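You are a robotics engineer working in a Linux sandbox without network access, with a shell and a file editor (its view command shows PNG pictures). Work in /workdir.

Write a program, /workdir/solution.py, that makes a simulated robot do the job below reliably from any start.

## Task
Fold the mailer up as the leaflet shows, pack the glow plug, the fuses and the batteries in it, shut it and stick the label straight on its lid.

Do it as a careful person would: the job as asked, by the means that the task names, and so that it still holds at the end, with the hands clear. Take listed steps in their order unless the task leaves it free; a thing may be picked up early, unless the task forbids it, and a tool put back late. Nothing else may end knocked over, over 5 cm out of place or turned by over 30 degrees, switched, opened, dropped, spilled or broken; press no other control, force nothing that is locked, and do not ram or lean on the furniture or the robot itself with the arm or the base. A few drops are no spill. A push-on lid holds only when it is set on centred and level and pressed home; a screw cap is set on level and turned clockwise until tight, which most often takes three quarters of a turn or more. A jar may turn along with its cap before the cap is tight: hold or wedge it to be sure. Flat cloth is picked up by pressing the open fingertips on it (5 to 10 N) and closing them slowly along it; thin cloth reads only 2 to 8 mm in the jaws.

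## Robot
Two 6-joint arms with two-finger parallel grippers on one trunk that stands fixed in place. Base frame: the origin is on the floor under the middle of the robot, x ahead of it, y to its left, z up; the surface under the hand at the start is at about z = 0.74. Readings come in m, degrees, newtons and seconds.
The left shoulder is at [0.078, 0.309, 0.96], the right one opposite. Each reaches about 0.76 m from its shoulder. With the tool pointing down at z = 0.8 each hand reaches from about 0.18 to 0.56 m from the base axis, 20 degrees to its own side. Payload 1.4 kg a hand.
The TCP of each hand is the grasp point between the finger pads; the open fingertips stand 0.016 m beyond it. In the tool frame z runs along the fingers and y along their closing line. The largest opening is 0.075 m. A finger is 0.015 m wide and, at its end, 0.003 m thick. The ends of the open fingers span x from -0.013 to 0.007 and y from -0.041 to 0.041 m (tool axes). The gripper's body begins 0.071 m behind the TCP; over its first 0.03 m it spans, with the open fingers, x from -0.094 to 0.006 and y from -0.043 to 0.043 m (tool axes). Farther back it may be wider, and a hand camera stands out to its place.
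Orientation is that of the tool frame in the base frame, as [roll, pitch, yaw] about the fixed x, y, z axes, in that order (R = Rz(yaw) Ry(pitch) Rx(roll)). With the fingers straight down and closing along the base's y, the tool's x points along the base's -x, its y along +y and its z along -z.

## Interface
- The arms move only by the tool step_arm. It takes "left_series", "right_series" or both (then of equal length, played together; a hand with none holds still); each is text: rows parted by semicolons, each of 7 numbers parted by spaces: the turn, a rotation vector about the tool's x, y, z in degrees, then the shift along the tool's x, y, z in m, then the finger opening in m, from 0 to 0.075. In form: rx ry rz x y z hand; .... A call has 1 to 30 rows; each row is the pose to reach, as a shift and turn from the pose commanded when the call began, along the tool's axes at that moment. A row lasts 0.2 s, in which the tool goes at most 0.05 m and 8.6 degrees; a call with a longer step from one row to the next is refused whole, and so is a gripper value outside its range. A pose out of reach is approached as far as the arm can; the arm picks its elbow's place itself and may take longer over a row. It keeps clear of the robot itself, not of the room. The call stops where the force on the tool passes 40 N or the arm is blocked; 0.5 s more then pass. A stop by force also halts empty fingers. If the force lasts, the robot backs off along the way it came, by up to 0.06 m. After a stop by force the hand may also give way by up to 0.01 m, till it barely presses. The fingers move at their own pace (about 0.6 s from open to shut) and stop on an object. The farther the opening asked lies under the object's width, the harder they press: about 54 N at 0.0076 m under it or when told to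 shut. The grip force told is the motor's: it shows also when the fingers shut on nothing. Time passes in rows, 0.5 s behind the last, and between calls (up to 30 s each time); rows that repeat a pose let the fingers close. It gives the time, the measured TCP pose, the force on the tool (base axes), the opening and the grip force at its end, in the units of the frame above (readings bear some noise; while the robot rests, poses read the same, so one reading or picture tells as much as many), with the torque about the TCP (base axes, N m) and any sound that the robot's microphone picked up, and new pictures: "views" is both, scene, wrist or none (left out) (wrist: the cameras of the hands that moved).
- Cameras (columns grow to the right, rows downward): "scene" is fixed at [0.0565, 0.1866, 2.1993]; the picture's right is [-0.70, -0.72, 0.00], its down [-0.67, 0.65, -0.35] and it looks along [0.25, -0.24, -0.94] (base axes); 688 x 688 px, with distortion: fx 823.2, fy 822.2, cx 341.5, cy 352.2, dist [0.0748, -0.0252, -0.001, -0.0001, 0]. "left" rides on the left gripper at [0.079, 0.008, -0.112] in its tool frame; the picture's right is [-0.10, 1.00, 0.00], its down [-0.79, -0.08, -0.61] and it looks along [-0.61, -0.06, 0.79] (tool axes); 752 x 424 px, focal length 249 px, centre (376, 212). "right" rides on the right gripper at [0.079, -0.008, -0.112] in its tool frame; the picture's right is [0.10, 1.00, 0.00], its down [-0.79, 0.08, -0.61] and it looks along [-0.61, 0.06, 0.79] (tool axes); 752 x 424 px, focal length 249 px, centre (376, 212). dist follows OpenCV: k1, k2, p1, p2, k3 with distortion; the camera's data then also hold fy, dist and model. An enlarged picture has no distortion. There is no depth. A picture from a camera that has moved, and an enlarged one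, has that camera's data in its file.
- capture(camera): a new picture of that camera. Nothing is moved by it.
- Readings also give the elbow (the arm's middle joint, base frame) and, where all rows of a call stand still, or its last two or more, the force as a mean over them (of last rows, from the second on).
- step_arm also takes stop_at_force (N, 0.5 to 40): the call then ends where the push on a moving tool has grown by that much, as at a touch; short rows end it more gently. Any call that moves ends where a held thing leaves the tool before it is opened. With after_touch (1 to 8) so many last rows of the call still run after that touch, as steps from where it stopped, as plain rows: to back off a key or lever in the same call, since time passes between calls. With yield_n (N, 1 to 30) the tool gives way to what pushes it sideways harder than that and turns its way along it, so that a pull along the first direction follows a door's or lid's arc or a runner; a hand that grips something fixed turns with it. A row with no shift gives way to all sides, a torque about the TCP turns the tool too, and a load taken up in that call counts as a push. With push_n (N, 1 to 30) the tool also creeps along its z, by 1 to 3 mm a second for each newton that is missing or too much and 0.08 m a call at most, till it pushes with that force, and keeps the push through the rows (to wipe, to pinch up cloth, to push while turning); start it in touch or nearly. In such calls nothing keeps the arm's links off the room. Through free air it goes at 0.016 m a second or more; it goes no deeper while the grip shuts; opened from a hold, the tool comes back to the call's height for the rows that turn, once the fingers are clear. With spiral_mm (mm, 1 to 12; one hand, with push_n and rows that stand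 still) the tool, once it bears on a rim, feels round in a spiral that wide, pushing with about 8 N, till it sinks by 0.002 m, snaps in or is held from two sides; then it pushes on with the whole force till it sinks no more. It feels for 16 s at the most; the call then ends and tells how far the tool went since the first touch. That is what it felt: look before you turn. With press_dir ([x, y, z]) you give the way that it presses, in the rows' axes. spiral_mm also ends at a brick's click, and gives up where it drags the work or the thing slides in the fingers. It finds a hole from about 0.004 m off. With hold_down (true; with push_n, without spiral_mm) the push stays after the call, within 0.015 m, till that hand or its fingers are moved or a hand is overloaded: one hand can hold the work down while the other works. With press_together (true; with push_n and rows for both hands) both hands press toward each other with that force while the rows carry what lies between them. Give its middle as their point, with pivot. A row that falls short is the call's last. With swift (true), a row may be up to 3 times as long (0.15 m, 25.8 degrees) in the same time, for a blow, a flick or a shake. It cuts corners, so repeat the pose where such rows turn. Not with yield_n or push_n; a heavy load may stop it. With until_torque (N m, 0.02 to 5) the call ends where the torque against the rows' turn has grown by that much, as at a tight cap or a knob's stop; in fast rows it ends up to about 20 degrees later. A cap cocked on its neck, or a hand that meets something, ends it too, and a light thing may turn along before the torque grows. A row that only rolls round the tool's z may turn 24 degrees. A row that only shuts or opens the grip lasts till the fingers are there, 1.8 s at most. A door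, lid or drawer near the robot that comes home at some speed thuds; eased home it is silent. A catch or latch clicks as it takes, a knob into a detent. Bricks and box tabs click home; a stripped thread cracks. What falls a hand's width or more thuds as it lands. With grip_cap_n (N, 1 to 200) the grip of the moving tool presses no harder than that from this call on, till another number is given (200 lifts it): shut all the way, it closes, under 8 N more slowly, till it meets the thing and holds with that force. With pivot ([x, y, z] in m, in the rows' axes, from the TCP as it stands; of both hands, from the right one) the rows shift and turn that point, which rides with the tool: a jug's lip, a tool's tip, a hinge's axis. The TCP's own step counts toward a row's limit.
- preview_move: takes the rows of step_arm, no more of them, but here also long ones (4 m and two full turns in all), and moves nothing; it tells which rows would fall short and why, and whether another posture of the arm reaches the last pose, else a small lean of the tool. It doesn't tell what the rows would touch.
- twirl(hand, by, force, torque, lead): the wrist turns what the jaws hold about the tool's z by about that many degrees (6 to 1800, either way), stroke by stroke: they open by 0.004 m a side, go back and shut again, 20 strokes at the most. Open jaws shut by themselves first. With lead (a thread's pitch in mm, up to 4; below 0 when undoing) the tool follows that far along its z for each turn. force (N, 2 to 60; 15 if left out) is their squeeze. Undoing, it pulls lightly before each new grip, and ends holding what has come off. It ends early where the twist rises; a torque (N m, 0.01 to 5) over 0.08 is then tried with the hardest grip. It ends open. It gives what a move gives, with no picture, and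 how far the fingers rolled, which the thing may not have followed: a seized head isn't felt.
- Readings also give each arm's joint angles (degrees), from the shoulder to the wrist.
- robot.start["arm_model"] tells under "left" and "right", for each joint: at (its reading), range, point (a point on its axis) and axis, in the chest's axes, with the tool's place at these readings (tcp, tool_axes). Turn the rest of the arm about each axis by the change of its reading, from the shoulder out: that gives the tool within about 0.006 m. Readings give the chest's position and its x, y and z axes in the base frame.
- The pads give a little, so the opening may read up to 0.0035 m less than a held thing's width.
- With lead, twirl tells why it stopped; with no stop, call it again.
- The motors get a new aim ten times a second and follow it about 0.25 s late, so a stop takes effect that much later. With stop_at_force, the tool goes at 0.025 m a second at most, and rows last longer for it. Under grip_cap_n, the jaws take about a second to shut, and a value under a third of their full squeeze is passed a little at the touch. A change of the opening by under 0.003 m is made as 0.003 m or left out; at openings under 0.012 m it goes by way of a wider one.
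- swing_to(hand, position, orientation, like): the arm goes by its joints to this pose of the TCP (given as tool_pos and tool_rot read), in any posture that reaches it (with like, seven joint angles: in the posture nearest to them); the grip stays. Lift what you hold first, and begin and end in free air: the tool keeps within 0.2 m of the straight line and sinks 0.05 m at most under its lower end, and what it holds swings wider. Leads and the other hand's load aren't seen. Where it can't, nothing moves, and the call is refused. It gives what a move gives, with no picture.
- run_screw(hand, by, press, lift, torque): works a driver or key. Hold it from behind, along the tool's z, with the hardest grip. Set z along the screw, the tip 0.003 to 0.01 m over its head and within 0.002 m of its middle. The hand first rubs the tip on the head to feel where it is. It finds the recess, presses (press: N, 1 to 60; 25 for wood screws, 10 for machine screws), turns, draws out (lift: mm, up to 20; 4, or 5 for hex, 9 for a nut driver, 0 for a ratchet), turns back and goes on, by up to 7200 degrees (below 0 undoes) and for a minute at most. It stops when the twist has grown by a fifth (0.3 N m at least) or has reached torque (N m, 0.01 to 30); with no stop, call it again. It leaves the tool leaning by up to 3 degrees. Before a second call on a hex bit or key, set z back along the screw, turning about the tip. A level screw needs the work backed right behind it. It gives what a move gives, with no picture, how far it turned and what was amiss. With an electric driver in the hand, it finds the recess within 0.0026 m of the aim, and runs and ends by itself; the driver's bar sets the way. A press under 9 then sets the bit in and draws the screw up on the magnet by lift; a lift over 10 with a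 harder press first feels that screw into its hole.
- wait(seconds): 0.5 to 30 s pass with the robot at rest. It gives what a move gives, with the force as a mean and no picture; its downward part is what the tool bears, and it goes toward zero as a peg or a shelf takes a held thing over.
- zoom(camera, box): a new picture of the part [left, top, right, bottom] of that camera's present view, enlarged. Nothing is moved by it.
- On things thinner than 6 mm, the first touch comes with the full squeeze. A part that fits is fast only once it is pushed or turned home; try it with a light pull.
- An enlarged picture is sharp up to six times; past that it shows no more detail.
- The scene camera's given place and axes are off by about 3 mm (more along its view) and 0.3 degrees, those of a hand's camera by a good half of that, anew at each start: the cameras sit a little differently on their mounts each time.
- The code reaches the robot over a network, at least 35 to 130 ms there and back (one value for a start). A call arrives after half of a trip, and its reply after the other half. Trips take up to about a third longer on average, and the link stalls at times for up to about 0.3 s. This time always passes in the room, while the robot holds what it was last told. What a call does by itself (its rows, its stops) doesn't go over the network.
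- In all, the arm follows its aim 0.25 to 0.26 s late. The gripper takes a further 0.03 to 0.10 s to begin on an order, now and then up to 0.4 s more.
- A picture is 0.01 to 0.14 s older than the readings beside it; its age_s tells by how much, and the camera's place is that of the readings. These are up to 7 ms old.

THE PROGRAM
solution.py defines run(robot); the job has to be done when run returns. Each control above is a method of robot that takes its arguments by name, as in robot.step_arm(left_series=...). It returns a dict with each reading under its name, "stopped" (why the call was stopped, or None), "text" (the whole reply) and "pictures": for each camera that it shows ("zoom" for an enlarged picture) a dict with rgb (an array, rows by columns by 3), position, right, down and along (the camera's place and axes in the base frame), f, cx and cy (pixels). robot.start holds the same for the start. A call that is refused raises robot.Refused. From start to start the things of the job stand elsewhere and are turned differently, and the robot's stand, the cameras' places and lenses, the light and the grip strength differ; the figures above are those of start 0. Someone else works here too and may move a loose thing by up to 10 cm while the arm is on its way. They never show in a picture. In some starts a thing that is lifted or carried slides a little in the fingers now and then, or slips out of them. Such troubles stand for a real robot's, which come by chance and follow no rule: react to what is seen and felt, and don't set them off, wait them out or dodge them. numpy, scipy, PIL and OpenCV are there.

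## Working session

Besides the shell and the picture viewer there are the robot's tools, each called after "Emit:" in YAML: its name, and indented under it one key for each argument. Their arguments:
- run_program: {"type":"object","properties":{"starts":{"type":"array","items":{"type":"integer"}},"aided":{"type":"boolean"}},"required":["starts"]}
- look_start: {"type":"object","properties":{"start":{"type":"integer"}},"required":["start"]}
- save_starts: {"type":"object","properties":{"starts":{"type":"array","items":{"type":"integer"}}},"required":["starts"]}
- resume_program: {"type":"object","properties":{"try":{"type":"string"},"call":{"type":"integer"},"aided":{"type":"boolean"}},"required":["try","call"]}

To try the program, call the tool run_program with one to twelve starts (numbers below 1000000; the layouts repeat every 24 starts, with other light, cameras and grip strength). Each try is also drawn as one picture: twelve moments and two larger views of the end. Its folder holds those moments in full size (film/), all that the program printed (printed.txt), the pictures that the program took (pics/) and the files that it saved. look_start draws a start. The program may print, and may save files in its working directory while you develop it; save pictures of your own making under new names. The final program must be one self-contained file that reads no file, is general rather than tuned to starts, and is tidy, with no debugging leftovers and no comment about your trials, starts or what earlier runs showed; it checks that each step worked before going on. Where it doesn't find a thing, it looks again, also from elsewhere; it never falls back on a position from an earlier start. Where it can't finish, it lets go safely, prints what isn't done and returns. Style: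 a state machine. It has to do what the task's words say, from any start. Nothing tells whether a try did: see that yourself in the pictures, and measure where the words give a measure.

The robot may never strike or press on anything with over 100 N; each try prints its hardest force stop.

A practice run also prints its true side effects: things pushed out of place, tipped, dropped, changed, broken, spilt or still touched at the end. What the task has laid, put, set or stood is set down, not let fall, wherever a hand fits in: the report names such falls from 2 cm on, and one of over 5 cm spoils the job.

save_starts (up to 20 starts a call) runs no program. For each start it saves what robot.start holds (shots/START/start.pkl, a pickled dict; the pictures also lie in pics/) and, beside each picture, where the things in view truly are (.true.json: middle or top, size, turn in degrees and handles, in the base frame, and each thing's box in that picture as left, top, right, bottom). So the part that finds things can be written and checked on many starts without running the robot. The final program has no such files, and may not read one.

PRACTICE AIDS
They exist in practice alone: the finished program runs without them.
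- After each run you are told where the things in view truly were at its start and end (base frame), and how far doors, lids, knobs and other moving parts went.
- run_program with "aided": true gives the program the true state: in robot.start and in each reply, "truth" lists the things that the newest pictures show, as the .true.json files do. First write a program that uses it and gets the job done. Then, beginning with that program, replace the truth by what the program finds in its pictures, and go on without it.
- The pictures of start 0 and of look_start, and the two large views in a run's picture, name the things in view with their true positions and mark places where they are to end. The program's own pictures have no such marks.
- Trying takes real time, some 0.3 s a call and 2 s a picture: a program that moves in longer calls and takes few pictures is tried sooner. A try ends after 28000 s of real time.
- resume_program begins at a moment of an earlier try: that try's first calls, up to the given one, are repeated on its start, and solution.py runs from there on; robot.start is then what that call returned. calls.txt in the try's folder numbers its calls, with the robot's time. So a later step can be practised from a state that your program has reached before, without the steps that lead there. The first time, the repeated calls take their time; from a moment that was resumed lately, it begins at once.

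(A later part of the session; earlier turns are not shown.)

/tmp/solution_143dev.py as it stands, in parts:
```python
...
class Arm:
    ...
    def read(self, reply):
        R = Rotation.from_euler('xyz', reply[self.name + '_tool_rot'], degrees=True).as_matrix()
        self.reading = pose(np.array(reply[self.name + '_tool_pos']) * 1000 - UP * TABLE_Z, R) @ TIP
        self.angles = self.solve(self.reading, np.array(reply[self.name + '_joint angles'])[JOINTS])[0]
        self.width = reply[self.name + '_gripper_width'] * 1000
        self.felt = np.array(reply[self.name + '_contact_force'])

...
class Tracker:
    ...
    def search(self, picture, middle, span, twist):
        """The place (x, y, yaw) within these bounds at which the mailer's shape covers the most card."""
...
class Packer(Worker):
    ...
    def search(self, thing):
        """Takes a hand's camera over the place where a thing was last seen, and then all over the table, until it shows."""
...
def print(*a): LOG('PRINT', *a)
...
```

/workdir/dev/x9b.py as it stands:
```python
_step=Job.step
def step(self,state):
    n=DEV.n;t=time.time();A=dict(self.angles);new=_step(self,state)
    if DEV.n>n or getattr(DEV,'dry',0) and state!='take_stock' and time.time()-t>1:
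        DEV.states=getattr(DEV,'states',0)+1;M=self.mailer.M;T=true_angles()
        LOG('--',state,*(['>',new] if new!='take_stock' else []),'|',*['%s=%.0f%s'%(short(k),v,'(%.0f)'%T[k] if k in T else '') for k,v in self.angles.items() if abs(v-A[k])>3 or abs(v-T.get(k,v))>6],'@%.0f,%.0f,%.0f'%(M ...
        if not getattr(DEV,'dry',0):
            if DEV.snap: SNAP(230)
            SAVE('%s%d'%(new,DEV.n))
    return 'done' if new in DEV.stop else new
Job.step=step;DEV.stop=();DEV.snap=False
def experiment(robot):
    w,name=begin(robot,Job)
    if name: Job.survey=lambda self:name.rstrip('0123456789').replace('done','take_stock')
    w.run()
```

Emit:
resume_program:
  try: "143_start1032"
  call: 12

```text
start 1032: the program ran to its end; ended at 49 s after 27 calls; force stops 0; side effects: none; picture: runs/144_start1032/film.png
truly, at the start (base frame, m): mailer middle [0.489, -0.136, 0.741], turned -125.0 degrees; glow plug middle [0.439, 0.194, 0.749], turned -45.0 degrees; mailer inside top [0.493, -0.139, 0.743], turned -125.0 degrees; fuses middle [0.422, 0.079, 0.748], turned 117.0 degrees; batteries middle [0.548, 0.236, 0.748], turned -57.0 degrees; label middle [0.449, -0.469, 0.815], turned -60.0 degrees; label feeder middle [0.484, -0.448, 0.777], turned -60.0 degrees; mailer left front ear middle [0.486, 0.006, 0.741], turned to -0.0 degrees (shut 90.0, open 0.0); mailer right inner wall middle [0.382, -0.289, 0.741], turned to 0.0 degrees (shut 90.0, open 0.0); mailer front wall middle [0.42, -0.087, 0.741], turned to 0.0 degrees (shut 90.0, open 0.0); mailer right wall top middle [0.401, -0.263, 0.741], turned to 0.0 degrees (shut 90.0, open 0.0); mailer left outer wall middle [0.56, -0.036, 0.741], turned to -0.0 degrees (shut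 90.0, open 0.0); mailer left wall top middle [0.578, -0.009, 0.741], turned to 0.0 degrees (shut 90.0, open 0.0); mailer right outer wall middle [0.419, -0.237, 0.741], turned to -0.0 degrees (shut 90.0, open 0.0); mailer left inner wall middle [0.596, 0.017, 0.741], turned to 0.0 degrees (shut 90.0, open 0.0); mailer right front ear middle [0.355, -0.182, 0.741], turned to -0.0 degrees (shut 90.0, open 0.0)
truly, at the end (base frame, m): mailer middle [0.489, -0.136, 0.741], turned -125.0 degrees; glow plug middle [0.439, 0.194, 0.749], turned -45.0 degrees; mailer inside top [0.493, -0.139, 0.743], turned -125.0 degrees; fuses middle [0.422, 0.079, 0.748], turned 117.0 degrees; batteries middle [0.544, 0.358, 0.748], turned -59.0 degrees; label middle [0.449, -0.469, 0.815], turned -60.0 degrees; label feeder middle [0.484, -0.448, 0.777], turned -60.0 degrees; mailer right inner wall middle [0.382, -0.289, 0.741], turned to 0.0 degrees (shut 90.0, open 0.0); mailer right wall top middle [0.401, -0.263, 0.741], turned to 0.0 degrees (shut 90.0, open 0.0); mailer right outer wall middle [0.419, -0.237, 0.741], turned to -0.0 degrees (shut 90.0, open 0.0); mailer right back ear middle [0.493, -0.279, 0.741], turned to 0.0 degrees (shut 90.0, open 0.0); mailer left front ear middle [0.486, 0.006, 0.741], turned to -0.0 degrees (shut 90.0, open 0.0); mailer right front ear middle [0.355, -0.182, 0.741], turned to -0.0 degrees (shut 90.0, open 0.0); mailer front wall middle [0.42, -0.087, 0.741], turned to 0.0 degrees (shut 90.0, open 0.0); mailer right lid wing middle [0.57, -0.319, 0.741], turned to 0.0 degrees (shut 90.0, open 0.0); mailer left wall top middle [0.578, -0.009, 0.741], turned to 0.0 degrees (shut 90.0, open 0.0)
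truly, parts that move: mailer left front ear turns from 90 (shut) to 0 (open) degrees: -0 at the start, -0 to -0 on the way, -0 at the end; mailer right inner wall turns from 90 (shut) to 0 (open) degrees: 0 at the start, 0 to 0 on the way, 0 at the end; mailer front wall turns from 90 (shut) to 0 (open) degrees: 0 at the start, 0 to 0 on the way, 0 at the end; mailer right wall top turns from 90 (shut) to 0 (open) degrees: 0 at the start, 0 to 0 on the way, 0 at the end; mailer left outer wall turns from 90 (shut) to 0 (open) degrees: -0 at the start, -0 to -0 on the way, -0 at the end; mailer left wall top turns from 90 (shut) to 0 (open) degrees: 0 at the start, 0 to 0 on the way, 0 at the end; mailer right outer wall turns from 90 (shut) to 0 (open) degrees: -0 at the start, -0 to -0 on the way, -0 at the end; mailer left inner wall turns from 90 (shut) to 0 (open) degrees: 0 at the start, 0 to 0 on the way, 0 at the end
```

```bash
cd /workdir; cut -c1-200 runs/144_start1032/log.txt
```

```text
 13.9 resumed (1032, 139) take_stock12
 13.9 drag glow plug [436.4 192. ] [497. 456.] 308 
 13.9 lift fuses [419.6  75.9] [519. 434.] 696
 13.9 drag batteries [544.9 235. ] [541. 412.] 198 
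 21.4   spot batteries left (array([533.7, 245.8,   4.1]), 125)
 30.7 landed (array([-4.1,  1.1, -5.6]), array([ 1.8, -0.2, 11.1]))
 30.7 track 9 [533.7 245.8  17.6] [529.7 422.8  17.6] z [ 0.3 -0.  -1. ] x [-1.   0.1 -0.3] q [ 8.  51.  78.4 32.4 91.1 -3.3]
 31.8 h [-3.   0.6 -3.8] F [ 3.  -3.4  7.4] q [ 5.1 50.3 79.5 31.9 90.4 -5.6]
 32.9 h [-4.4  2.3 -3.6] F [ 4.4 -5.2  7.8] q [ 2.3 49.7 80.4 31.6 90.1 -8.1]
 33.9 h [-4.8  3.  -3.5] F [ 2.8 -3.1  8.2] q [ -0.5  49.5  80.8  31.3  89.6 -10.7]
 34.9 h [-7.3  9.3 -4.6] F [-4.1 -2.9  6.9] q [ -3.7  49.7  80.6  31.8  89.4 -13.7]
 35.9 h [-6.9  9.  -4.6] F [-3.9 -2.4  7.5] q [ -6.3  50.3  79.6  32.4  89.  -16.2]
 37.0 h [-7.5  8.7 -4.7] F [-4.8 -2.7  8.1] q [ -9.   51.   78.1  33.4  88.4 -18.9]
 38.0 h [-20.6  18.9 -19.5] F [-3.2 -1.2  2.5] q [-12.6  53.8  76.4  35.1  89.1 -22. ]
 39.0 h [-20.3   3.4 -19.6] F [-4.2 -5.2  3.5] q [-14.   54.6  74.8  36.4  87.2 -23.9]
 39.0 ('end', array([-105.1, -110.5,  114.5]), 0.0, None)
 39.0 PRINT Stopped: x
 48.5 PRINT Not done: raising the front and the back wall
 48.5 PRINT Not done: folding the ears in
 48.5 PRINT Not done: rolling the side walls in
 48.5 PRINT Not done: packing the goods
 48.5 PRINT Not done: folding the wings of the lid
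 48.5 PRINT Not done: folding the tuck flap
 48.5 PRINT Not done: shutting the lid
 48.5 PRINT Not done: peeling the label off
 48.5 PRINT Not done: laying the label on the lid
 48.5 PRINT Not done: sticking the label down straight
```

```bash
cd /workdir && cat src/50_plan.py; python3 - <<'EOF'
import re,glob,numpy as np
def vec(s): return np.array([float(x) for x in s.split()])
for f in sorted(glob.glob('runs/1[34][0-9]_start*/log.txt')):
    L=open(f).read().split('\n')
    for i,l in enumerate(L):
        if ' dragged ' in l:
            end=vec(re.search(r'\[(.*?)\]',l).group(1))
            pre=[m for m in L[max(0,i-7):i] if 'spot' in m and 'array' in m]
            post=[m for m in L[i+1:i+3] if 'spot' in m and 'array' in m]
            if not pre or not post: continue
            a=vec(re.search(r'\[(.*?)\]',pre[-1]).group(1).replace(',',' '));b=vec(re.search(r'\[(.*?)\]',post[0]).group(1).replace(',',' '))
            d=(end-a)[:2];u=d/np.linalg.norm(d);s=(end-b)[:2]
            print(f[5:18],pre[-1].split()[2],'len %.0f slip along %.0f across %.0f'%(np.linalg.norm(d),s@u,np.cross(u,s)),'ztip',l.split()[-1])
EOF
```

```text
# ---------------------------------------------------------------- room to work in

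CLOSING_PLACE = flat_pose(420, -10, -90)
LABELLING_SPOTS = [(425, 0), (425, -45), (425, -90), (425, -130), (438, -148), (425, -170)]
AMPLE, ENOUGH = 24, 11              # the margin that a move is planned with, and that it is still made with


def legs(*stops):
    """Poses, close together, that lead from each stop to the next."""
    poses = [stops[0]]
    for A, B in zip(stops, stops[1:]):
        distance, angle = gap(A, B)
        poses += [blend(A, B, t) for t in np.linspace(0, 1, int(np.ceil(max(distance / 22, angle / 6) - 0.05)) + 1)[1:]]
    return poses


def card_points(angles, poses):
    """Points on the edges of the mailer in each of these poses."""
    X = edge_places(angles, slice(None, None, 4), np.zeros(len(EDGE_PANEL[::4])))[0]
    return np.array([apply(M, X) for M in poses])


class Planner(Packer):
    """Finds the places at which the mailer can be worked on, and the ways to get it there and the cartons out of the way."""

    def __init__(self, robot):
        super().__init__(robot)
        self.side = 1           # where the lid lies while the front and the back wall are raised
        self.sites = {}         # by the name of a move: the mailer's place for it, and the points that it sweeps
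        self.styles = []        # the ways in which the label has been taken, the present one last

    def swept(self, M, keys, angles):
        return np.vstack([self.hand[sign].body(M @ T) for sign, T in keys] + [card_points(angles, [M])[0]])

    def margin(self, M, keys, angles=None):
        """How well hands reach these poses with the mailer at M, and keep off the shelf and the feeder."""
        margins = []
        for sign, T in keys:
            arm = self.hand[sign]
            q = arm.posture(M @ T)
            if q is None:
                return -100
            margins.append(3 * np.minimum(q - arm.low, arm.high - q).min())
        X = self.swept(M, keys, angles or self.angles)
        return min(*margins, shelf_distance(X), self.label.distance(X).min())

    def site(self, moves, places, start):
        """The place at which the most of these moves can be made in a row, and their number."""
        def merit(M):
            margins = []
            for move in moves:
                margins.append(self.margin(M, move.keys, move.bend.rest))
                if margins[-1] < AMPLE:
                    break
            good = [margin for margin in margins if margin >= AMPLE]
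            distance, angle = gap(start, M)
            return len(good), min(good + [45] if good else margins) - distance / 12 - angle

        (count, _), M = max(((merit(M), M) for M in places), key=lambda entry: entry[0])
        return M, max(count, 1)

    def plan(self):
        """Chooses the mailer's places for all moves up to the rolled sides."""
        M = self.mailer.M
        self.near, self.far = min(self.near, M[0, 3] - 30), max(self.far, card_points(self.angles, [M])[..., 0].max() + 5)
        options = []
        for side in (1, -1):
            moves, angles = rehearse(self.angles, lambda angles: wall_move(angles, side, self.front_enough))
            places = [flat_pose(405, y, 90 - 90 * side) for y in range(-80, 161, 20)]
            first, count = self.site(moves, places, M) if moves else (M, 0)
            options.append(((count, -gap(M, first)[1]), side, moves, places))
        _, self.side, moves, places = max(options, key=lambda option: option[0])
        if moves:
            angles['back'] = min(angles['back'], 57)        # the lid's weight draws it back
        stages = [(moves, places), (rehearse(angles, lambda angles: ear_move(angles) or side_move(angles))[0],
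                                    [flat_pose(x, y, -90) for x in (400, 420) for y in range(40, 201, 20)])]
        for moves, places in stages:
            while moves:
                goal, count = self.site(moves, places, M)
                way = card_points(moves[0].bend.rest, self.course(M, goal, moves[0].bend.rest)).reshape(-1, 3)
                for move in moves[:count]:
                    X = np.vstack([way, self.swept(goal, move.keys, move.bend.rest)])
                    self.sites[move.name], way = (goal, X[X[:, 2] < 50]), way[:0]
                LOG('site', goal[:2, 3], bearing(goal[:3, 0]), [(short(move.bend.crease), move.goal, int(self.margin(goal, move.keys, move.bend.rest))) for move in moves[:count]])
                M, moves = goal, moves[count:]

    def course(self, M, goal, angles):
        """The mailer's poses on its way to a goal. Without a handle it slides or turns, and turns only where there is room."""
        def about(pivot):
            return [T @ inv(MIDDLE) for T in legs(start, pose(pivot, start[:3, :3]), pose(pivot, end[:3, :3]), end)]

        if has_handle(angles):
            return legs(M, goal)
        start, end = M @ MIDDLE, goal @ MIDDLE
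        distance, angle = gap(M, goal)
        if angle < (12 if distance > 25 else 4):
            return legs(M, shifted(M, (goal - M)[:3, 3]))
        pivots = [T[:3, 3] for T in (start, end) if 380 < T[0, 3] < 475 and -60 < T[1, 3] < 170]
        options = []
        for pivot in pivots + [(x, y, 0) for x in (390, 415, 440, 465) for y in range(-40, 161, 25)]:
            poses = about(pivot)
            X = card_points(angles, poses)
            lack = (np.maximum(0, 28 - self.label.distance(X).min(1)) + np.maximum(0, X[..., 0].max(1) - self.far)
                    + np.maximum(0, 160 - X[..., 0].min(1)))
            slides = [np.linalg.norm(T[:3, 3] - pivot) > 14 for T in (start, end)]
            options.append((len(poses) + 12 * sum(slides) + lack.sum() / 2, poses if slides[0] else about(start[:3, 3])))
        return min(options, key=lambda option: option[0])[1]

    def in_the_way(self, X):
        return [carton for carton in self.cartons if not carton.packed and carton.T is not None and carton.distance(X).min() < 24]

    def way_out(self, carton, zone, later):
        """What it costs to get a carton out of a zone, and better out of a later one too; and the action that does it.

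        It is dragged, or lifted if another one lies in its way.
        """
        card = card_points(self.angles, [self.mailer.M])[0]
        others = np.vstack([other.rim() for other in self.cartons if other is not carton and other.T is not None] + [UP * 1000])
        least = [min(limit, carton.distance(X).min() - 1) for X, limit in ((card, 6), (others, 12))]
        options = []
        for x in range(int(np.clip(carton.T[0, 3], 310, 365)), 580, 22):
            for y in range(170, 525, 22):
                way = legs(carton.T, pose([x, y, carton.height], carton.T[:3, :3]))
                near = [np.array([carton.distance(X, T).min() for T in way]) for X in (card, others)]
                if len(way) > 1 and near[0].min() >= max(least[0], 0.5):
                    lacks = [(38 - carton.distance(X, way[-1]).min()) * weight for X, weight in ((zone, 30), (later, 5), (others, 10))]
                    blocked = near[1].min() < least[1]
                    options.append((22 * len(way) + np.maximum(lacks, 0).sum() + 300 * blocked, blocked, way))
        for cost, blocked, way in sorted(options, key=lambda option: option[0])[:40]:
            if blocked and (G := self.carton_grasp(carton, carton.T, way[-1])) is not None:
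                LOG('lift', carton.name, way[0][:2, 3], way[-1][:2, 3], round(cost))
                return cost, lambda: self.pick(carton, G, way[-1])
            if self.carton_grasp(carton, way[-1]) is not None and (poses := self.dragging(carton, way)):
                LOG('drag', carton.name, way[0][:2, 3], way[-1][:2, 3], round(cost), 'blocked' * int(blocked))
                return cost + 300 * blocked, lambda: self.drag(carton, poses)
        return np.inf, None

    def label_plan(self, styles, *yaws):
        """Of these ways to hold the label, the one that leaves the most room for peeling and laying it, and the mailer's place.

        The mailer is slid rather than turned to one of the yaws. The ways that have been tried in vain count for less.
        """
        M, best = self.mailer.M, (-50, None, None)
        places = [M] + [flat_pose(x, y, yaw) for yaw in (bearing(M[:3, 0]), *yaws) for x, y in LABELLING_SPOTS]
        for style in styles:
            poses = [self.label.T @ stage[end][0] for stage in peeling(style) for end in (0, -1)]
            postures = [self.right.posture(T) for T in poses]
            if any(q is None for q in postures):
                continue
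            ample = min(30, 3 * np.minimum(postures - self.right.low, self.right.high - postures).min(),
                        shelf_distance(np.vstack([self.right.body(T, HAND_POINTS * [1, 1.35, 1]) for T in poses])),
                        apart(self.left.body(M @ LABEL_HOLD), self.right.body(M @ laying(style)[-1])) - 25)
            for place in places:
                distance, angle = gap(M, place)
                cost = distance / 25 + 18 * (angle > 1) + abs(style[1]) / 8 + (56 - style[2]) ** 2 / 40 + 3 * self.styles.count(style)
                if ample - cost > best[0] and (merit := min(ample, self.margin(place, labelling(style))) - cost) > best[0]:
                    best = merit, style, place
        if best[1] is None:
            raise Trouble('the label is out of reach')
        LOG('label plan', best[0], best[1], best[2][:2, 3], bearing(best[2][:3, 0]))
        return best[1:]
131_start1018 batteries len 104 slip along 6 across 0 ztip 20.0
131_start1018 glow len 279 slip along -2 across -2 ztip 20.4
131_start1018 fuses len 109 slip along -3 across -6 ztip 17.4
138_start204/ batteries len 43 slip along 1 across 0 ztip 14.4
138_start204/ glow len 243 slip along -4 across -1 ztip 18.6
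138_start205/ batteries len 170 slip along 3 across -0 ztip 20.9
138_start205/ glow len 207 slip along -3 across -2 ztip 21.9
138_start205/ fuses len 62 slip along 0 across -1 ztip 16.0
138_start206/ batteries len 44 slip along 2 across 1 ztip 20.8
138_start206/ fuses len 140 slip along -1 across 2 ztip 16.3
138_start207/ glow len 167 slip along -3 across 0 ztip 27.7
138_start207/ fuses len 90 slip along -4 across -2 ztip 19.7
138_start208/ fuses len 67 slip along 0 across -0 ztip 20.6
138_start210/ batteries len 85 slip along 7 across 2 ztip 19.0
138_start210/ fuses len 60 slip along -5 across -2 ztip 20.1
138_start210/ glow len 340 slip along -4 across -4 ztip 23.7
138_start211/ batteries len 140 slip along 3 across 1 ztip 13.1
138_start211/ fuses len 221 slip along -3 across -4 ztip 16.2
138_start211/ glow len 67 slip along -3 across -2 ztip 18.8
138_start212/ batteries len 152 slip along 10 across -2 ztip 12.3
138_start212/ glow len 283 slip along -7 across -3 ztip 17.1
138_start212/ fuses len 410 slip along -3 across 5 ztip 13.1
138_start213/ glow len 150 slip along -1 across 2 ztip 23.1
138_start213/ glow len 71 slip along -4 across -2 ztip 22.3
138_start214/ batteries len 156 slip along 11 across 1 ztip 27.5
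138_start214/ glow len 204 slip along -8 across 8 ztip 24.9
138_start215/ glow len 125 slip along 1 across -2 ztip 29.9
138_start215/ batteries len 332 slip along 5 across -3 ztip 22.6
138_start215/ fuses len 355 slip along -0 across 3 ztip 27.5
139_start214/ batteries len 27 slip along 12 across 0 ztip 18.4
142_start216/ batteries len 163 slip along 8 across 1 ztip 15.6
142_start216/ glow len 300 slip along -4 across -1 ztip 21.7
142_start216/ fuses len 412 slip along -1 across 1 ztip 18.9
142_start217/ fuses len 99 slip along -6 across -4 ztip 17.7
142_start217/ batteries len 141 slip along 4 across -1 ztip 17.3
142_start218/ fuses len 196 slip along -3 across 1 ztip 22.9
142_start218/ glow len 253 slip along -4 across -1 ztip 25.3
142_start218/ batteries len 339 slip along 9 across -1 ztip 24.2
142_start219/ glow len 34 slip along -1 across -1 ztip 19.6
142_start221/ batteries len 123 slip along 4 across 1 ztip 19.2
142_start221/ glow len 210 slip along -5 across -0 ztip 23.0
142_start221/ fuses len 149 slip along -4 across 0 ztip 20.8
142_start236/ batteries len 162 slip along 9 across -2 ztip 15.1
142_start236/ glow len 285 slip along -4 across 4 ztip 20.5
142_start236/ fuses len 331 slip along -7 across 1 ztip 15.2
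142_start238/ batteries len 145 slip along 8 across -2 ztip 19.8
142_start238/ glow len 207 slip along -7 across 5 ztip 22.6
142_start260/ batteries len 152 slip along 6 across -3 ztip 14.5
142_start260/ glow len 294 slip along 182 across -51 ztip 0.9
142_start260/ glow len 151 slip along -10 across 2 ztip 19.8
142_start260/ fuses len 411 slip along -1 across 4 ztip 15.7
143_start1032 batteries len 70 slip along -0 across -1 ztip 11.5
143_start1032 glow len 337 slip along -5 across 0 ztip 18.7
143_start1032 fuses len 387 slip along -3 across 0 ztip 15.8
143_start1033 fuses len 135 slip along -3 across -3 ztip 20.1
143_start1033 batteries len 112 slip along 8 across 1 ztip 17.3
143_start1033 glow len 102 slip along -3 across 2 ztip 16.7
143_start1034 fuses len 202 slip along -2 across 1 ztip 18.1
143_start1034 glow len 256 slip along -4 across -2 ztip 20.9
143_start1034 batteries len 359 slip along 9 across -5 ztip 18.4
143_start1035 glow len 168 slip along -2 across 1 ztip 19.3
143_start1036 batteries len 86 slip along 6 across 0 ztip 17.7
143_start1036 glow len 309 slip along -0 across 3 ztip 18.2
143_start1037 batteries len 118 slip along 6 across 2 ztip 19.2
143_start1037 glow len 205 slip along -4 across -0 ztip 23.1
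143_start1038 batteries len 104 slip along 6 across 2 ztip 18.3
143_start1039 batteries len 112 slip along 10 across -1 ztip 17.2
143_start1040 fuses len 51 slip along -9 across -3 ztip 17.6
143_start1041 batteries len 133 slip along 7 across 0 ztip 17.0
143_start1041 fuses len 161 slip along -1 across -0 ztip 17.1
143_start1041 fuses len 37 slip along -3 across -3 ztip 17.6
143_start1042 batteries len 109 slip along 8 across 1 ztip 22.2
143_start1042 glow len 284 slip along -2 across -1 ztip 22.0
143_start1042 fuses len 109 slip along -1 across -4 ztip 18.9
143_start1043 batteries len 108 slip along 7 across -2 ztip 6.7
143_start1043 fuses len 132 slip along -5 across -2 ztip 16.7
143_start1043 glow len 242 slip along -8 across -0 ztip 16.2
143_start1043 batteries len 41 slip along 1 across 0 ztip 8.8<stdin>:13: DeprecationWarning: Arrays of 2-dimensional vectors are deprecated. Use arrays of 3-dimensional vectors instead. (deprecated in NumPy 2.0)
```

```bash
cd /workdir && sed -n '/^class Carton/,$p' src/35_things.py
```

```text
class Carton(Thing):
    """One of the goods. It is set down at x in the mailer: along the front wall, or behind that and across."""

    def __init__(self, name, size, tint, x, in_front):
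        super().__init__(name, size, size[2] / 2, tint)
        self.x, self.in_front, self.packed = x, in_front, False
        self.leans = (12, 25, 0) if in_front else (40, 30, 22)

    def sight(self, picture, C, convex=False):
        """Print on a shaded face leaves bays in its patch; these are filled if it does not fit with them."""
        T = super().sight(picture, C, convex)
        return super().sight(picture, C, True) if T is None else T

    def rim(self):
        """Points round it, where it lies."""
        corners = apply(self.T, self.corners[[0, 2, 6, 4, 0]] * [1, 1, 0])
        return np.vstack([np.linspace(a, b, 8) for a, b in zip(corners, corners[1:])])

    def shows_inside(self, picture, C):
        """Tells whether a camera above the mailer, with this pose in the mailer's frame, sees it between the walls."""
        solid = cv2.morphologyEx(self.mask(picture).astype(np.uint8), cv2.MORPH_OPEN, np.ones((3, 3), np.uint8))
        rays = np.c_[(np.argwhere(solid)[:, ::-1] - picture.centre) / picture.focal, np.ones(solid.sum())] @ C[:3, :3].T
        depth = (2 * self.height - C[2, 3]) / np.minimum(rays[:, 2], -1e-3)
        inside = outside(OUTLINE['base'], C[:3, 3] + depth[:, None] * rays) < -4
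        return ((depth[inside] / picture.focal[0]) ** 2).sum() > 0.16 * self.size[0] * self.size[1]

    def berths(self):
        """The hand's poses in which it can be set down, leaning away from the lid."""
        if self.in_front:
            return [pose([self.x, y, 0], attitude(180, (180, 12), (-90, roll))) for y, roll in ((-5, 13), (1, 18), (7, 23))]
        return [pose([self.x, y, 0], attitude(-90, (-90, lean))) for y, lean in ((16, 41), (12, 40), (8, 38))]


def goods():
    return [Carton('glow plug', (100, 22, 19), (-0.72, -0.47), 0, True),
            Carton('fuses', (60, 40, 16), (1.08, -0.04), -28, False),
            Carton('batteries', (50, 36, 16), (-0.5, 0.58), 29, False)]
```

```bash
cd /workdir && python3 dev/mk.py x9b.py && cmp solution.py /tmp/solution_143dev.py
```

```text
(no output)
```

Emit:
run_program:
  starts: [1044,1045,1046,1047,1048,1049,1050,1051,1052,1053,1054,1055]

```text
start 1044: the program ran to its end; ended at 1382 s after 927 calls; force stops 0; side effects: none; picture: runs/145_start1044/film.png
truly, at the start (base frame, m): mailer middle [0.432, -0.073, 0.741], turned -100.0 degrees; glow plug middle [0.395, 0.226, 0.749], turned -69.0 degrees; mailer inside top [0.436, -0.073, 0.743], turned -100.0 degrees; fuses middle [0.611, 0.074, 0.748], turned 6.0 degrees; batteries middle [0.515, 0.366, 0.748], turned -48.0 degrees; label middle [0.461, -0.472, 0.815], turned -72.0 degrees; mailer right front ear middle [0.33, -0.172, 0.741], turned to -0.0 degrees (shut 90.0, open 0.0); mailer front wall middle [0.348, -0.058, 0.741], turned to 0.0 degrees (shut 90.0, open 0.0); mailer right outer wall middle [0.412, -0.193, 0.741], turned to -0.0 degrees (shut 90.0, open 0.0); mailer right wall top middle [0.406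, -0.225, 0.741], turned to 0.0 degrees (shut 90.0, open 0.0); mailer left front ear middle [0.368, 0.055, 0.741], turned to -0.0 degrees (shut 90.0, open 0.0); mailer right inner wall middle [0.401, -0.257, 0.741], turned to 0.0 degrees (shut 90.0, open 0.0); mailer left inner wall middle [0.463, 0.111, 0.741], turned to 0.0 degrees (shut 90.0, open 0.0); mailer left wall top middle [0.458, 0.08, 0.741], turned to 0.0 degrees (shut 90.0, open 0.0); mailer left outer wall middle [0.453, 0.048, 0.741], turned to -0.0 degrees (shut 90.0, open 0.0); mailer right back ear middle [0.496, -0.2, 0.741], turned to 0.0 degrees (shut 90.0, open 0.0)
truly, at the end (base frame, m): label middle [0.426, -0.048, 0.799], turned -88.0 degrees; mailer left wall top middle [0.42, 0.041, 0.799], turned to 93.3 degrees (shut 90.0, open 0.0); mailer right wall top middle [0.423, -0.139, 0.8], turned to 81.1 degrees (shut 90.0, open 0.0); label feeder middle [0.5, -0.46, 0.777], turned -72.0 degrees; mailer left outer wall middle [0.42, 0.045, 0.771], turned to 89.5 degrees (shut 90.0, open 0.0); mailer left inner wall middle [0.42, 0.038, 0.771], turned to 86.0 degrees (shut 90.0, open 0.0); mailer left lid wing middle [0.42, 0.03, 0.776], turned to 99.1 degrees (shut 90.0, open 0.0); mailer right outer wall middle [0.423, -0.142, 0.771], turned to 89.6 degrees (shut 90.0, open 0.0); mailer right inner wall middle [0.423, -0.135, 0.772], turned to 98.1 degrees (shut 90.0, open 0.0); mailer front wall middle [0.364, -0.05, 0.77], turned to 89.4 degrees (shut 90.0, open 0.0); mailer tuck flap middle [0.368, -0.05, 0.769], turned to 88.0 degrees (shut 90.0, open 0.0); mailer lid middle [0.422, -0.049, 0.797], turned to 91.5 degrees (shut 90.0, open 0.0); mailer back wall middle [0.477, -0.048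, 0.771], turned to 90.9 degrees (shut 90.0, open 0.0)
truly, parts that move: mailer right front ear turns from 90 (shut) to 0 (open) degrees: -0 at the start, -0 to 150.6 on the way, 89.5 at the end; mailer front wall turns from 90 (shut) to 0 (open) degrees: 0 at the start, 0 to 134 on the way, 89.4 at the end; mailer right outer wall turns from 90 (shut) to 0 (open) degrees: -0 at the start, -0 to 90.7 on the way, 89.6 at the end; mailer right wall top turns from 90 (shut) to 0 (open) degrees: 0 at the start, 0 to 99.1 on the way, 81.1 at the end; mailer left front ear turns from 90 (shut) to 0 (open) degrees: -0 at the start, -0 to 158.8 on the way, 89.5 at the end; mailer right inner wall turns from 90 (shut) to 0 (open) degrees: 0 at the start, -1 to 103.8 on the way, 98.1 at the end; mailer left inner wall turns from 90 (shut) to 0 (open) degrees: 0 at the start, -0.3 to 107.3 on the way, 86 at the end; mailer left wall top turns from 90 (shut) to 0 (open) degrees: 0 at the start, 0 to 99.7 on the way, 93.3 at the end

start 1045: the program ran to its end; ended at 1538 s after 981 calls; force stops 1, the hardest at 40 N; side effects: none; picture: runs/145_start1045/film.png
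truly, at the start (base frame, m): mailer middle [0.321, 0.012, 0.741], turned -100.0 degrees; glow plug middle [0.255, 0.336, 0.749], turned 150.0 degrees; mailer inside top [0.325, 0.012, 0.743], turned -100.0 degrees; fuses middle [0.617, 0.264, 0.748], turned 48.0 degrees; batteries middle [0.501, 0.196, 0.748], turned 174.0 degrees; label middle [0.493, -0.258, 0.815], turned -57.0 degrees; mailer right front ear middle [0.217, -0.085, 0.741], turned to -0.0 degrees (shut 90.0, open 0.0); mailer right outer wall middle [0.299, -0.108, 0.741], turned to -0.0 degrees (shut 90.0, open 0.0); mailer front wall middle [0.237, 0.028, 0.741], turned to 0.0 degrees (shut 90.0, open 0.0); mailer right wall top middle [0.293, -0.14, 0.741], turned to 0.0 degrees (shut 90.0, open 0.0); mailer right inner wall middle [0.287, -0.171, 0.741], turned to 0.0 degrees (shut 90.0, open 0.0); mailer right back ear middle [0.383, -0.116, 0.741], turned to 0.0 degrees (shut 90.0, open 0.0); mailer back wall middle [0.405, -0.003, 0.741], turned to -0.0 degrees (shut 90.0, open 0.0); mailer left inner wall middle [0.355, 0.196, 0.741], turned to 0.0 degrees (shut 90.0, open 0.0); mailer left wall top middle [0.349, 0.165, 0.741], turned to 0.0 degrees (shut 90.0, open 0.0); mailer left front ear middle [0.259, 0.141, 0.741], turned to -0.0 degrees (shut 90.0, open 0.0)
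truly, at the end (base frame, m): label middle [0.405, -0.007, 0.799], turned -86.0 degrees; mailer right wall top middle [0.409, -0.1, 0.8], turned to 80.6 degrees (shut 90.0, open 0.0); mailer left wall top middle [0.407, 0.081, 0.8], turned to 80.7 degrees (shut 90.0, open 0.0); mailer right outer wall middle [0.409, -0.103, 0.771], turned to 89.6 degrees (shut 90.0, open 0.0); mailer right inner wall middle [0.409, -0.096, 0.772], turned to 98.6 degrees (shut 90.0, open 0.0); mailer left outer wall middle [0.407, 0.084, 0.771], turned to 89.6 degrees (shut 90.0, open 0.0); label feeder middle [0.528, -0.236, 0.777], turned -57.0 degrees; mailer left inner wall middle [0.407, 0.077, 0.772], turned to 98.5 degrees (shut 90.0, open 0.0); mailer front wall middle [0.351, -0.01, 0.77], turned to 89.4 degrees (shut 90.0, open 0.0); mailer tuck flap middle [0.354, -0.01, 0.769], turned to 88.0 degrees (shut 90.0, open 0.0); mailer lid middle [0.409, -0.01, 0.797], turned to 91.5 degrees (shut 90.0, open 0.0); mailer back wall middle [0.464, -0.009, 0.771], turned to 90.9 degrees (shut 90.0, open 0.0)
truly, parts that move: mailer right front ear turns from 90 (shut) to 0 (open) degrees: -0 at the start, -12 to 147 on the way, 89.5 at the end; mailer right outer wall turns from 90 (shut) to 0 (open) degrees: -0 at the start, -0 to 90.5 on the way, 89.6 at the end; mailer front wall turns from 90 (shut) to 0 (open) degrees: 0 at the start, 0 to 140.6 on the way, 89.4 at the end; mailer right wall top turns from 90 (shut) to 0 (open) degrees: 0 at the start, 0 to 97.5 on the way, 80.6 at the end; mailer right inner wall turns from 90 (shut) to 0 (open) degrees: 0 at the start, -0.9 to 107.3 on the way, 98.6 at the end; mailer right back ear turns from 90 (shut) to 0 (open) degrees: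 0 at the start, 0 to 145.7 on the way, 89.5 at the end; mailer back wall turns from 90 (shut) to 0 (open) degrees: -0 at the start, -0 to 131.2 on the way, 90.9 at the end; mailer left inner wall turns from 90 (shut) to 0 (open) degrees: 0 at the start, -1.1 to 108.6 on the way, 98.5 at the end

start 1046: the program ran to its end; ended at 1284 s after 848 calls; force stops 0; side effects: none; picture: runs/145_start1046/film.png
truly, at the start (base frame, m): mailer middle [0.407, 0.062, 0.741], turned -63.0 degrees; glow plug middle [0.413, 0.531, 0.749], turned 69.0 degrees; mailer inside top [0.411, 0.064, 0.743], turned -63.0 degrees; fuses middle [0.699, 0.24, 0.748], turned -116.0 degrees; batteries middle [0.471, 0.377, 0.748], turned -11.0 degrees; label middle [0.607, -0.183, 0.815], turned -66.0 degrees; mailer left inner wall middle [0.323, 0.229, 0.741], turned to 0.0 degrees (shut 90.0, open 0.0); mailer left wall top middle [0.337, 0.2, 0.741], turned to 0.0 degrees (shut 90.0, open 0.0); mailer left back ear middle [0.431, 0.203, 0.741], turned to 0.0 degrees (shut 90.0, open 0.0); mailer left outer wall middle [0.352, 0.172, 0.741], turned to -0.0 degrees (shut 90.0, open 0.0); mailer left lid wing middle [0.513, 0.232, 0.741], turned to 0.0 degrees (shut 90.0, open 0.0); mailer left front ear middle [0.28, 0.127, 0.741], turned to -0.0 degrees (shut 90.0, open 0.0); mailer back wall middle [0.484, 0.101, 0.741], turned to -0.0 degrees (shut 90.0, open 0.0); mailer lid middle [0.559, 0.139, 0.741], turned to -0.0 degrees (shut 90.0, open 0.0); mailer front wall middle [0.331, 0.024, 0.741], turned to 0.0 degrees (shut 90.0, open 0.0); mailer tuck flap middle [0.63, 0.175, 0.741], turned to -0.0 degrees (shut 90.0, open 0.0)
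truly, at the end (base frame, m): label middle [0.403, -0.004, 0.799], turned -92.0 degrees; mailer right wall top middle [0.396, -0.093, 0.8], turned to 80.9 degrees (shut 90.0, open 0.0); mailer left wall top middle [0.404, 0.087, 0.799], turned to 94.0 degrees (shut 90.0, open 0.0); mailer right outer wall middle [0.396, -0.096, 0.771], turned to 89.6 degrees (shut 90.0, open 0.0); mailer left outer wall middle [0.404, 0.091, 0.771], turned to 89.5 degrees (shut 90.0, open 0.0); mailer right inner wall middle [0.396, -0.089, 0.772], turned to 98.3 degrees (shut 90.0, open 0.0); mailer left inner wall middle [0.404, 0.083, 0.771], turned to 85.3 degrees (shut 90.0, open 0.0); mailer left lid wing middle [0.404, 0.076, 0.776], turned to 99.0 degrees (shut 90.0, open 0.0); mailer front wall middle [0.343, 0.0, 0.77], turned to 89.4 degrees (shut 90.0, open 0.0); mailer lid middle [0.401, -0.003, 0.797], turned to 91.5 degrees (shut 90.0, open 0.0); mailer back wall middle [0.456, -0.005, 0.771], turned to 90.9 degrees (shut 90.0, open 0.0); label feeder middle [0.645, -0.166, 0.777], turned -66.0 degrees
truly, parts that move: mailer left inner wall turns from 90 (shut) to 0 (open) degrees: 0 at the start, -0.6 to 102.3 on the way, 85.3 at the end; mailer left wall top turns from 90 (shut) to 0 (open) degrees: 0 at the start, 0 to 99.2 on the way, 94 at the end; mailer left back ear turns from 90 (shut) to 0 (open) degrees: 0 at the start, 0 to 144.4 on the way, 89.5 at the end; mailer left outer wall turns from 90 (shut) to 0 (open) degrees: -0 at the start, -0 to 90.5 on the way, 89.5 at the end; mailer left lid wing turns from 90 (shut) to 0 (open) degrees: 0 at the start, 0 to 172 on the way, 99 at the end; mailer left front ear turns from 90 (shut) to 0 (open) degrees: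 -0 at the start, -4.4 to 168.6 on the way, 89.5 at the end; mailer back wall turns from 90 (shut) to 0 (open) degrees: -0 at the start, -0 to 132.2 on the way, 90.9 at the end; mailer lid turns from 90 (shut) to 0 (open) degrees: -0 at the start, -9 to 91.5 on the way, 91.5 at the end

start 1047: the program ran to its end; ended at 1505 s after 938 calls; force stops 0; side effects: none; picture: runs/145_start1047/film.png
truly, at the start (base frame, m): mailer middle [0.526, 0.04, 0.741], turned 74.0 degrees; glow plug middle [0.348, 0.369, 0.749], turned -117.0 degrees; mailer inside top [0.522, 0.041, 0.743], turned 74.0 degrees; fuses middle [0.438, 0.427, 0.748], turned 154.0 degrees; batteries middle [0.582, 0.396, 0.748], turned 38.0 degrees; label middle [0.454, -0.271, 0.815], turned -93.0 degrees; label feeder middle [0.495, -0.273, 0.777], turned -93.0 degrees; mailer right lid wing middle [0.389, 0.185, 0.741], turned to 0.0 degrees (shut 90.0, open 0.0); mailer right back ear middle [0.475, 0.173, 0.741], turned to 0.0 degrees (shut 90.0, open 0.0); mailer tuck flap middle [0.285, 0.107, 0.741], turned to -0.0 degrees (shut 90.0, open 0.0); mailer lid middle [0.362, 0.085, 0.741], turned to -0.0 degrees (shut 90.0, open 0.0); mailer back wall middle [0.443, 0.063, 0.741], turned to -0.0 degrees (shut 90.0, open 0.0); mailer right inner wall middle [0.576, 0.22, 0.741], turned to 0.0 degrees (shut 90.0, open 0.0); mailer right wall top middle [0.567, 0.189, 0.741], turned to 0.0 degrees (shut 90.0, open 0.0); mailer left inner wall middle [0.476, -0.14, 0.741], turned to 0.0 degrees (shut 90.0, open 0.0); mailer right outer wall middle [0.559, 0.158, 0.741], turned to -0.0 degrees (shut 90.0, open 0.0)
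truly, at the end (base frame, m): label middle [0.42, -0.023, 0.799], turned -92.0 degrees; label feeder middle [0.495, -0.273, 0.777], turned -93.0 degrees; mailer right wall top middle [0.416, -0.115, 0.8], turned to 82.5 degrees (shut 90.0, open 0.0); mailer left wall top middle [0.426, 0.065, 0.8], turned to 82.6 degrees (shut 90.0, open 0.0); mailer right outer wall middle [0.416, -0.119, 0.771], turned to 89.6 degrees (shut 90.0, open 0.0); mailer left outer wall middle [0.426, 0.068, 0.771], turned to 89.6 degrees (shut 90.0, open 0.0); mailer right inner wall middle [0.416, -0.111, 0.772], turned to 96.8 degrees (shut 90.0, open 0.0); mailer left inner wall middle [0.426, 0.061, 0.772], turned to 96.7 degrees (shut 90.0, open 0.0); mailer left lid wing middle [0.426, 0.053, 0.776], turned to 99.5 degrees (shut 90.0, open 0.0); mailer front wall middle [0.364, -0.022, 0.77], turned to 89.4 degrees (shut 90.0, open 0.0); mailer tuck flap middle [0.367, -0.022, 0.769], turned to 88.0 degrees (shut 90.0, open 0.0); mailer lid middle [0.422, -0.025, 0.797], turned to 91.5 degrees (shut 90.0, open 0.0); mailer back wall middle [0.477, -0.028, 0.771], turned to 90.9 degrees (shut 90.0, open 0.0)
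truly, parts that move: mailer right lid wing turns from 90 (shut) to 0 (open) degrees: 0 at the start, 0 to 171.6 on the way, 99.2 at the end; mailer right back ear turns from 90 (shut) to 0 (open) degrees: 0 at the start, -0.3 to 140.1 on the way, 89.5 at the end; mailer tuck flap turns from 90 (shut) to 0 (open) degrees: -0 at the start, -0 to 114 on the way, 88 at the end; mailer lid turns from 90 (shut) to 0 (open) degrees: -0 at the start, -10.8 to 91.5 on the way, 91.5 at the end; mailer back wall turns from 90 (shut) to 0 (open) degrees: -0 at the start, -0.2 to 134.3 on the way, 90.9 at the end; mailer right inner wall turns from 90 (shut) to 0 (open) degrees: 0 at the start, -0.9 to 106.3 on the way, 96.8 at the end; mailer right wall top turns from 90 (shut) to 0 (open) degrees: 0 at the start, -0.1 to 99.2 on the way, 82.5 at the end; mailer left inner wall turns from 90 (shut) to 0 (open) degrees: 0 at the start, -1.6 to 108.5 on the way, 96.7 at the end

start 1048: the program ran to its end; ended at 1255 s after 830 calls; force stops 0; side effects: none; picture: runs/145_start1048/film.png
truly, at the start (base frame, m): mailer middle [0.468, 0.114, 0.741], turned 32.0 degrees; glow plug middle [0.573, 0.411, 0.749], turned -18.0 degrees; mailer inside top [0.465, 0.118, 0.743], turned 32.0 degrees; fuses middle [0.434, 0.454, 0.748], turned 2.0 degrees; batteries middle [0.527, 0.52, 0.748], turned 24.0 degrees; label middle [0.459, -0.262, 0.815], turned -77.0 degrees; mailer tuck flap middle [0.334, 0.325, 0.741], turned to -0.0 degrees (shut 90.0, open 0.0); mailer lid middle [0.377, 0.257, 0.741], turned to -0.0 degrees (shut 90.0, open 0.0); mailer right lid wing middle [0.463, 0.314, 0.741], turned to 0.0 degrees (shut 90.0, open 0.0); mailer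 left lid wing middle [0.289, 0.203, 0.741], turned to 0.0 degrees (shut 90.0, open 0.0); label feeder middle [0.498, -0.253, 0.777], turned -77.0 degrees; mailer back wall middle [0.422, 0.187, 0.741], turned to -0.0 degrees (shut 90.0, open 0.0); mailer right back ear middle [0.519, 0.247, 0.741], turned to 0.0 degrees (shut 90.0, open 0.0); mailer left back ear middle [0.326, 0.124, 0.741], turned to 0.0 degrees (shut 90.0, open 0.0); mailer right outer wall middle [0.571, 0.18, 0.741], turned to -0.0 degrees (shut 90.0, open 0.0); mailer left outer wall middle [0.364, 0.049, 0.741], turned to -0.0 degrees (shut 90.0, open 0.0)
truly, at the end (base frame, m): label middle [0.414, -0.015, 0.799], turned -91.0 degrees; label feeder middle [0.498, -0.253, 0.777], turned -77.0 degrees; mailer left wall top middle [0.413, 0.074, 0.8], turned to 81.5 degrees (shut 90.0, open 0.0); mailer right wall top middle [0.409, -0.107, 0.8], turned to 81.4 degrees (shut 90.0, open 0.0); mailer left outer wall middle [0.413, 0.077, 0.771], turned to 89.6 degrees (shut 90.0, open 0.0); mailer right outer wall middle [0.409, -0.11, 0.771], turned to 89.6 degrees (shut 90.0, open 0.0); mailer left inner wall middle [0.413, 0.07, 0.772], turned to 97.7 degrees (shut 90.0, open 0.0); mailer right inner wall middle [0.409, -0.103, 0.772], turned to 97.8 degrees (shut 90.0, open 0.0); mailer right lid wing middle [0.41, -0.097, 0.776], turned to 94.7 degrees (shut 90.0, open 0.0); mailer front wall middle [0.354, -0.015, 0.77], turned to 89.4 degrees (shut 90.0, open 0.0); mailer lid middle [0.411, -0.016, 0.797], turned to 91.5 degrees (shut 90.0, open 0.0); mailer back wall middle [0.467, -0.018, 0.771], turned to 90.9 degrees (shut 90.0, open 0.0)
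truly, parts that move: mailer tuck flap turns from 90 (shut) to 0 (open) degrees: -0 at the start, -0 to 109.5 on the way, 88 at the end; mailer lid turns from 90 (shut) to 0 (open) degrees: -0 at the start, -11.2 to 91.5 on the way, 91.5 at the end; mailer right lid wing turns from 90 (shut) to 0 (open) degrees: 0 at the start, 0 to 165.8 on the way, 94.7 at the end; mailer left lid wing turns from 90 (shut) to 0 (open) degrees: 0 at the start, 0 to 172 on the way, 99.1 at the end; mailer back wall turns from 90 (shut) to 0 (open) degrees: -0 at the start, -0 to 131.3 on the way, 90.9 at the end; mailer right back ear turns from 90 (shut) to 0 (open) degrees: 0 at the start, 0 to 139.3 on the way, 89.5 at the end; mailer left back ear turns from 90 (shut) to 0 (open) degrees: 0 at the start, 0 to 143.9 on the way, 89.5 at the end; mailer right outer wall turns from 90 (shut) to 0 (open) degrees: -0 at the start, -0 to 90.9 on the way, 89.6 at the end

start 1049: the program ran to its end; ended at 1350 s after 873 calls; force stops 0; side effects: none; picture: runs/145_start1049/film.png
truly, at the start (base frame, m): mailer middle [0.44, 0.1, 0.741], turned 34.0 degrees; glow plug middle [0.41, 0.392, 0.749], turned -175.0 degrees; mailer inside top [0.438, 0.104, 0.743], turned 34.0 degrees; fuses middle [0.553, 0.447, 0.748], turned -180.0 degrees; batteries middle [0.413, 0.481, 0.748], turned 6.0 degrees; label middle [0.59, -0.283, 0.815], turned -59.0 degrees; mailer left inner wall middle [0.285, -0.004, 0.741], turned to 0.0 degrees (shut 90.0, open 0.0); mailer left wall top middle [0.312, 0.014, 0.741], turned to 0.0 degrees (shut 90.0, open 0.0); mailer left outer wall middle [0.338, 0.032, 0.741], turned to -0.0 degrees (shut 90.0, open 0.0); mailer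 left back ear middle [0.298, 0.106, 0.741], turned to 0.0 degrees (shut 90.0, open 0.0); mailer left front ear middle [0.392, -0.034, 0.741], turned to -0.0 degrees (shut 90.0, open 0.0); mailer lid middle [0.345, 0.241, 0.741], turned to -0.0 degrees (shut 90.0, open 0.0); mailer tuck flap middle [0.3, 0.307, 0.741], turned to -0.0 degrees (shut 90.0, open 0.0); mailer left lid wing middle [0.259, 0.184, 0.741], turned to 0.0 degrees (shut 90.0, open 0.0); mailer back wall middle [0.392, 0.171, 0.741], turned to -0.0 degrees (shut 90.0, open 0.0); mailer front wall middle [0.488, 0.03, 0.741], turned to 0.0 degrees (shut 90.0, open 0.0)
truly, at the end (base frame, m): label middle [0.422, -0.089, 0.799], turned -91.0 degrees; mailer left wall top middle [0.424, 0.002, 0.799], turned to 93.9 degrees (shut 90.0, open 0.0); mailer right wall top middle [0.422, -0.179, 0.8], turned to 80.7 degrees (shut 90.0, open 0.0); mailer left outer wall middle [0.424, 0.005, 0.771], turned to 89.5 degrees (shut 90.0, open 0.0); mailer right outer wall middle [0.422, -0.182, 0.771], turned to 89.6 degrees (shut 90.0, open 0.0); mailer left inner wall middle [0.424, -0.002, 0.771], turned to 85.4 degrees (shut 90.0, open 0.0); mailer right inner wall middle [0.422, -0.175, 0.772], turned to 98.5 degrees (shut 90.0, open 0.0); mailer left lid wing middle [0.425, -0.01, 0.776], turned to 99.2 degrees (shut 90.0, open 0.0); mailer front wall middle [0.366, -0.088, 0.77], turned to 89.4 degrees (shut 90.0, open 0.0); mailer tuck flap middle [0.369, -0.088, 0.769], turned to 88.0 degrees (shut 90.0, open 0.0); mailer lid middle [0.424, -0.089, 0.797], turned to 91.5 degrees (shut 90.0, open 0.0); mailer back wall middle [0.479, -0.089, 0.771], turned to 90.9 degrees (shut 90.0, open 0.0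); label feeder middle [0.625, -0.262, 0.777], turned -59.0 degrees
truly, parts that move: mailer left inner wall turns from 90 (shut) to 0 (open) degrees: 0 at the start, -0.6 to 107.7 on the way, 85.4 at the end; mailer left wall top turns from 90 (shut) to 0 (open) degrees: 0 at the start, 0 to 99.1 on the way, 93.9 at the end; mailer left outer wall turns from 90 (shut) to 0 (open) degrees: -0 at the start, -0 to 90.5 on the way, 89.5 at the end; mailer left back ear turns from 90 (shut) to 0 (open) degrees: 0 at the start, 0 to 144.7 on the way, 89.5 at the end; mailer left front ear turns from 90 (shut) to 0 (open) degrees: -0 at the start, -5.1 to 165.8 on the way, 89.5 at the end; mailer lid turns from 90 (shut) to 0 (open) degrees: -0 at the start, -9.5 to 91.5 on the way, 91.5 at the end; mailer tuck flap turns from 90 (shut) to 0 (open) degrees: -0 at the start, -0 to 116.3 on the way, 88 at the end; mailer left lid wing turns from 90 (shut) to 0 (open) degrees: 0 at the start, 0 to 172 on the way, 99.2 at the end

start 1050: the program ran to its end; ended at 1485 s after 997 calls; force stops 0; side effects: none; picture: runs/145_start1050/film.png
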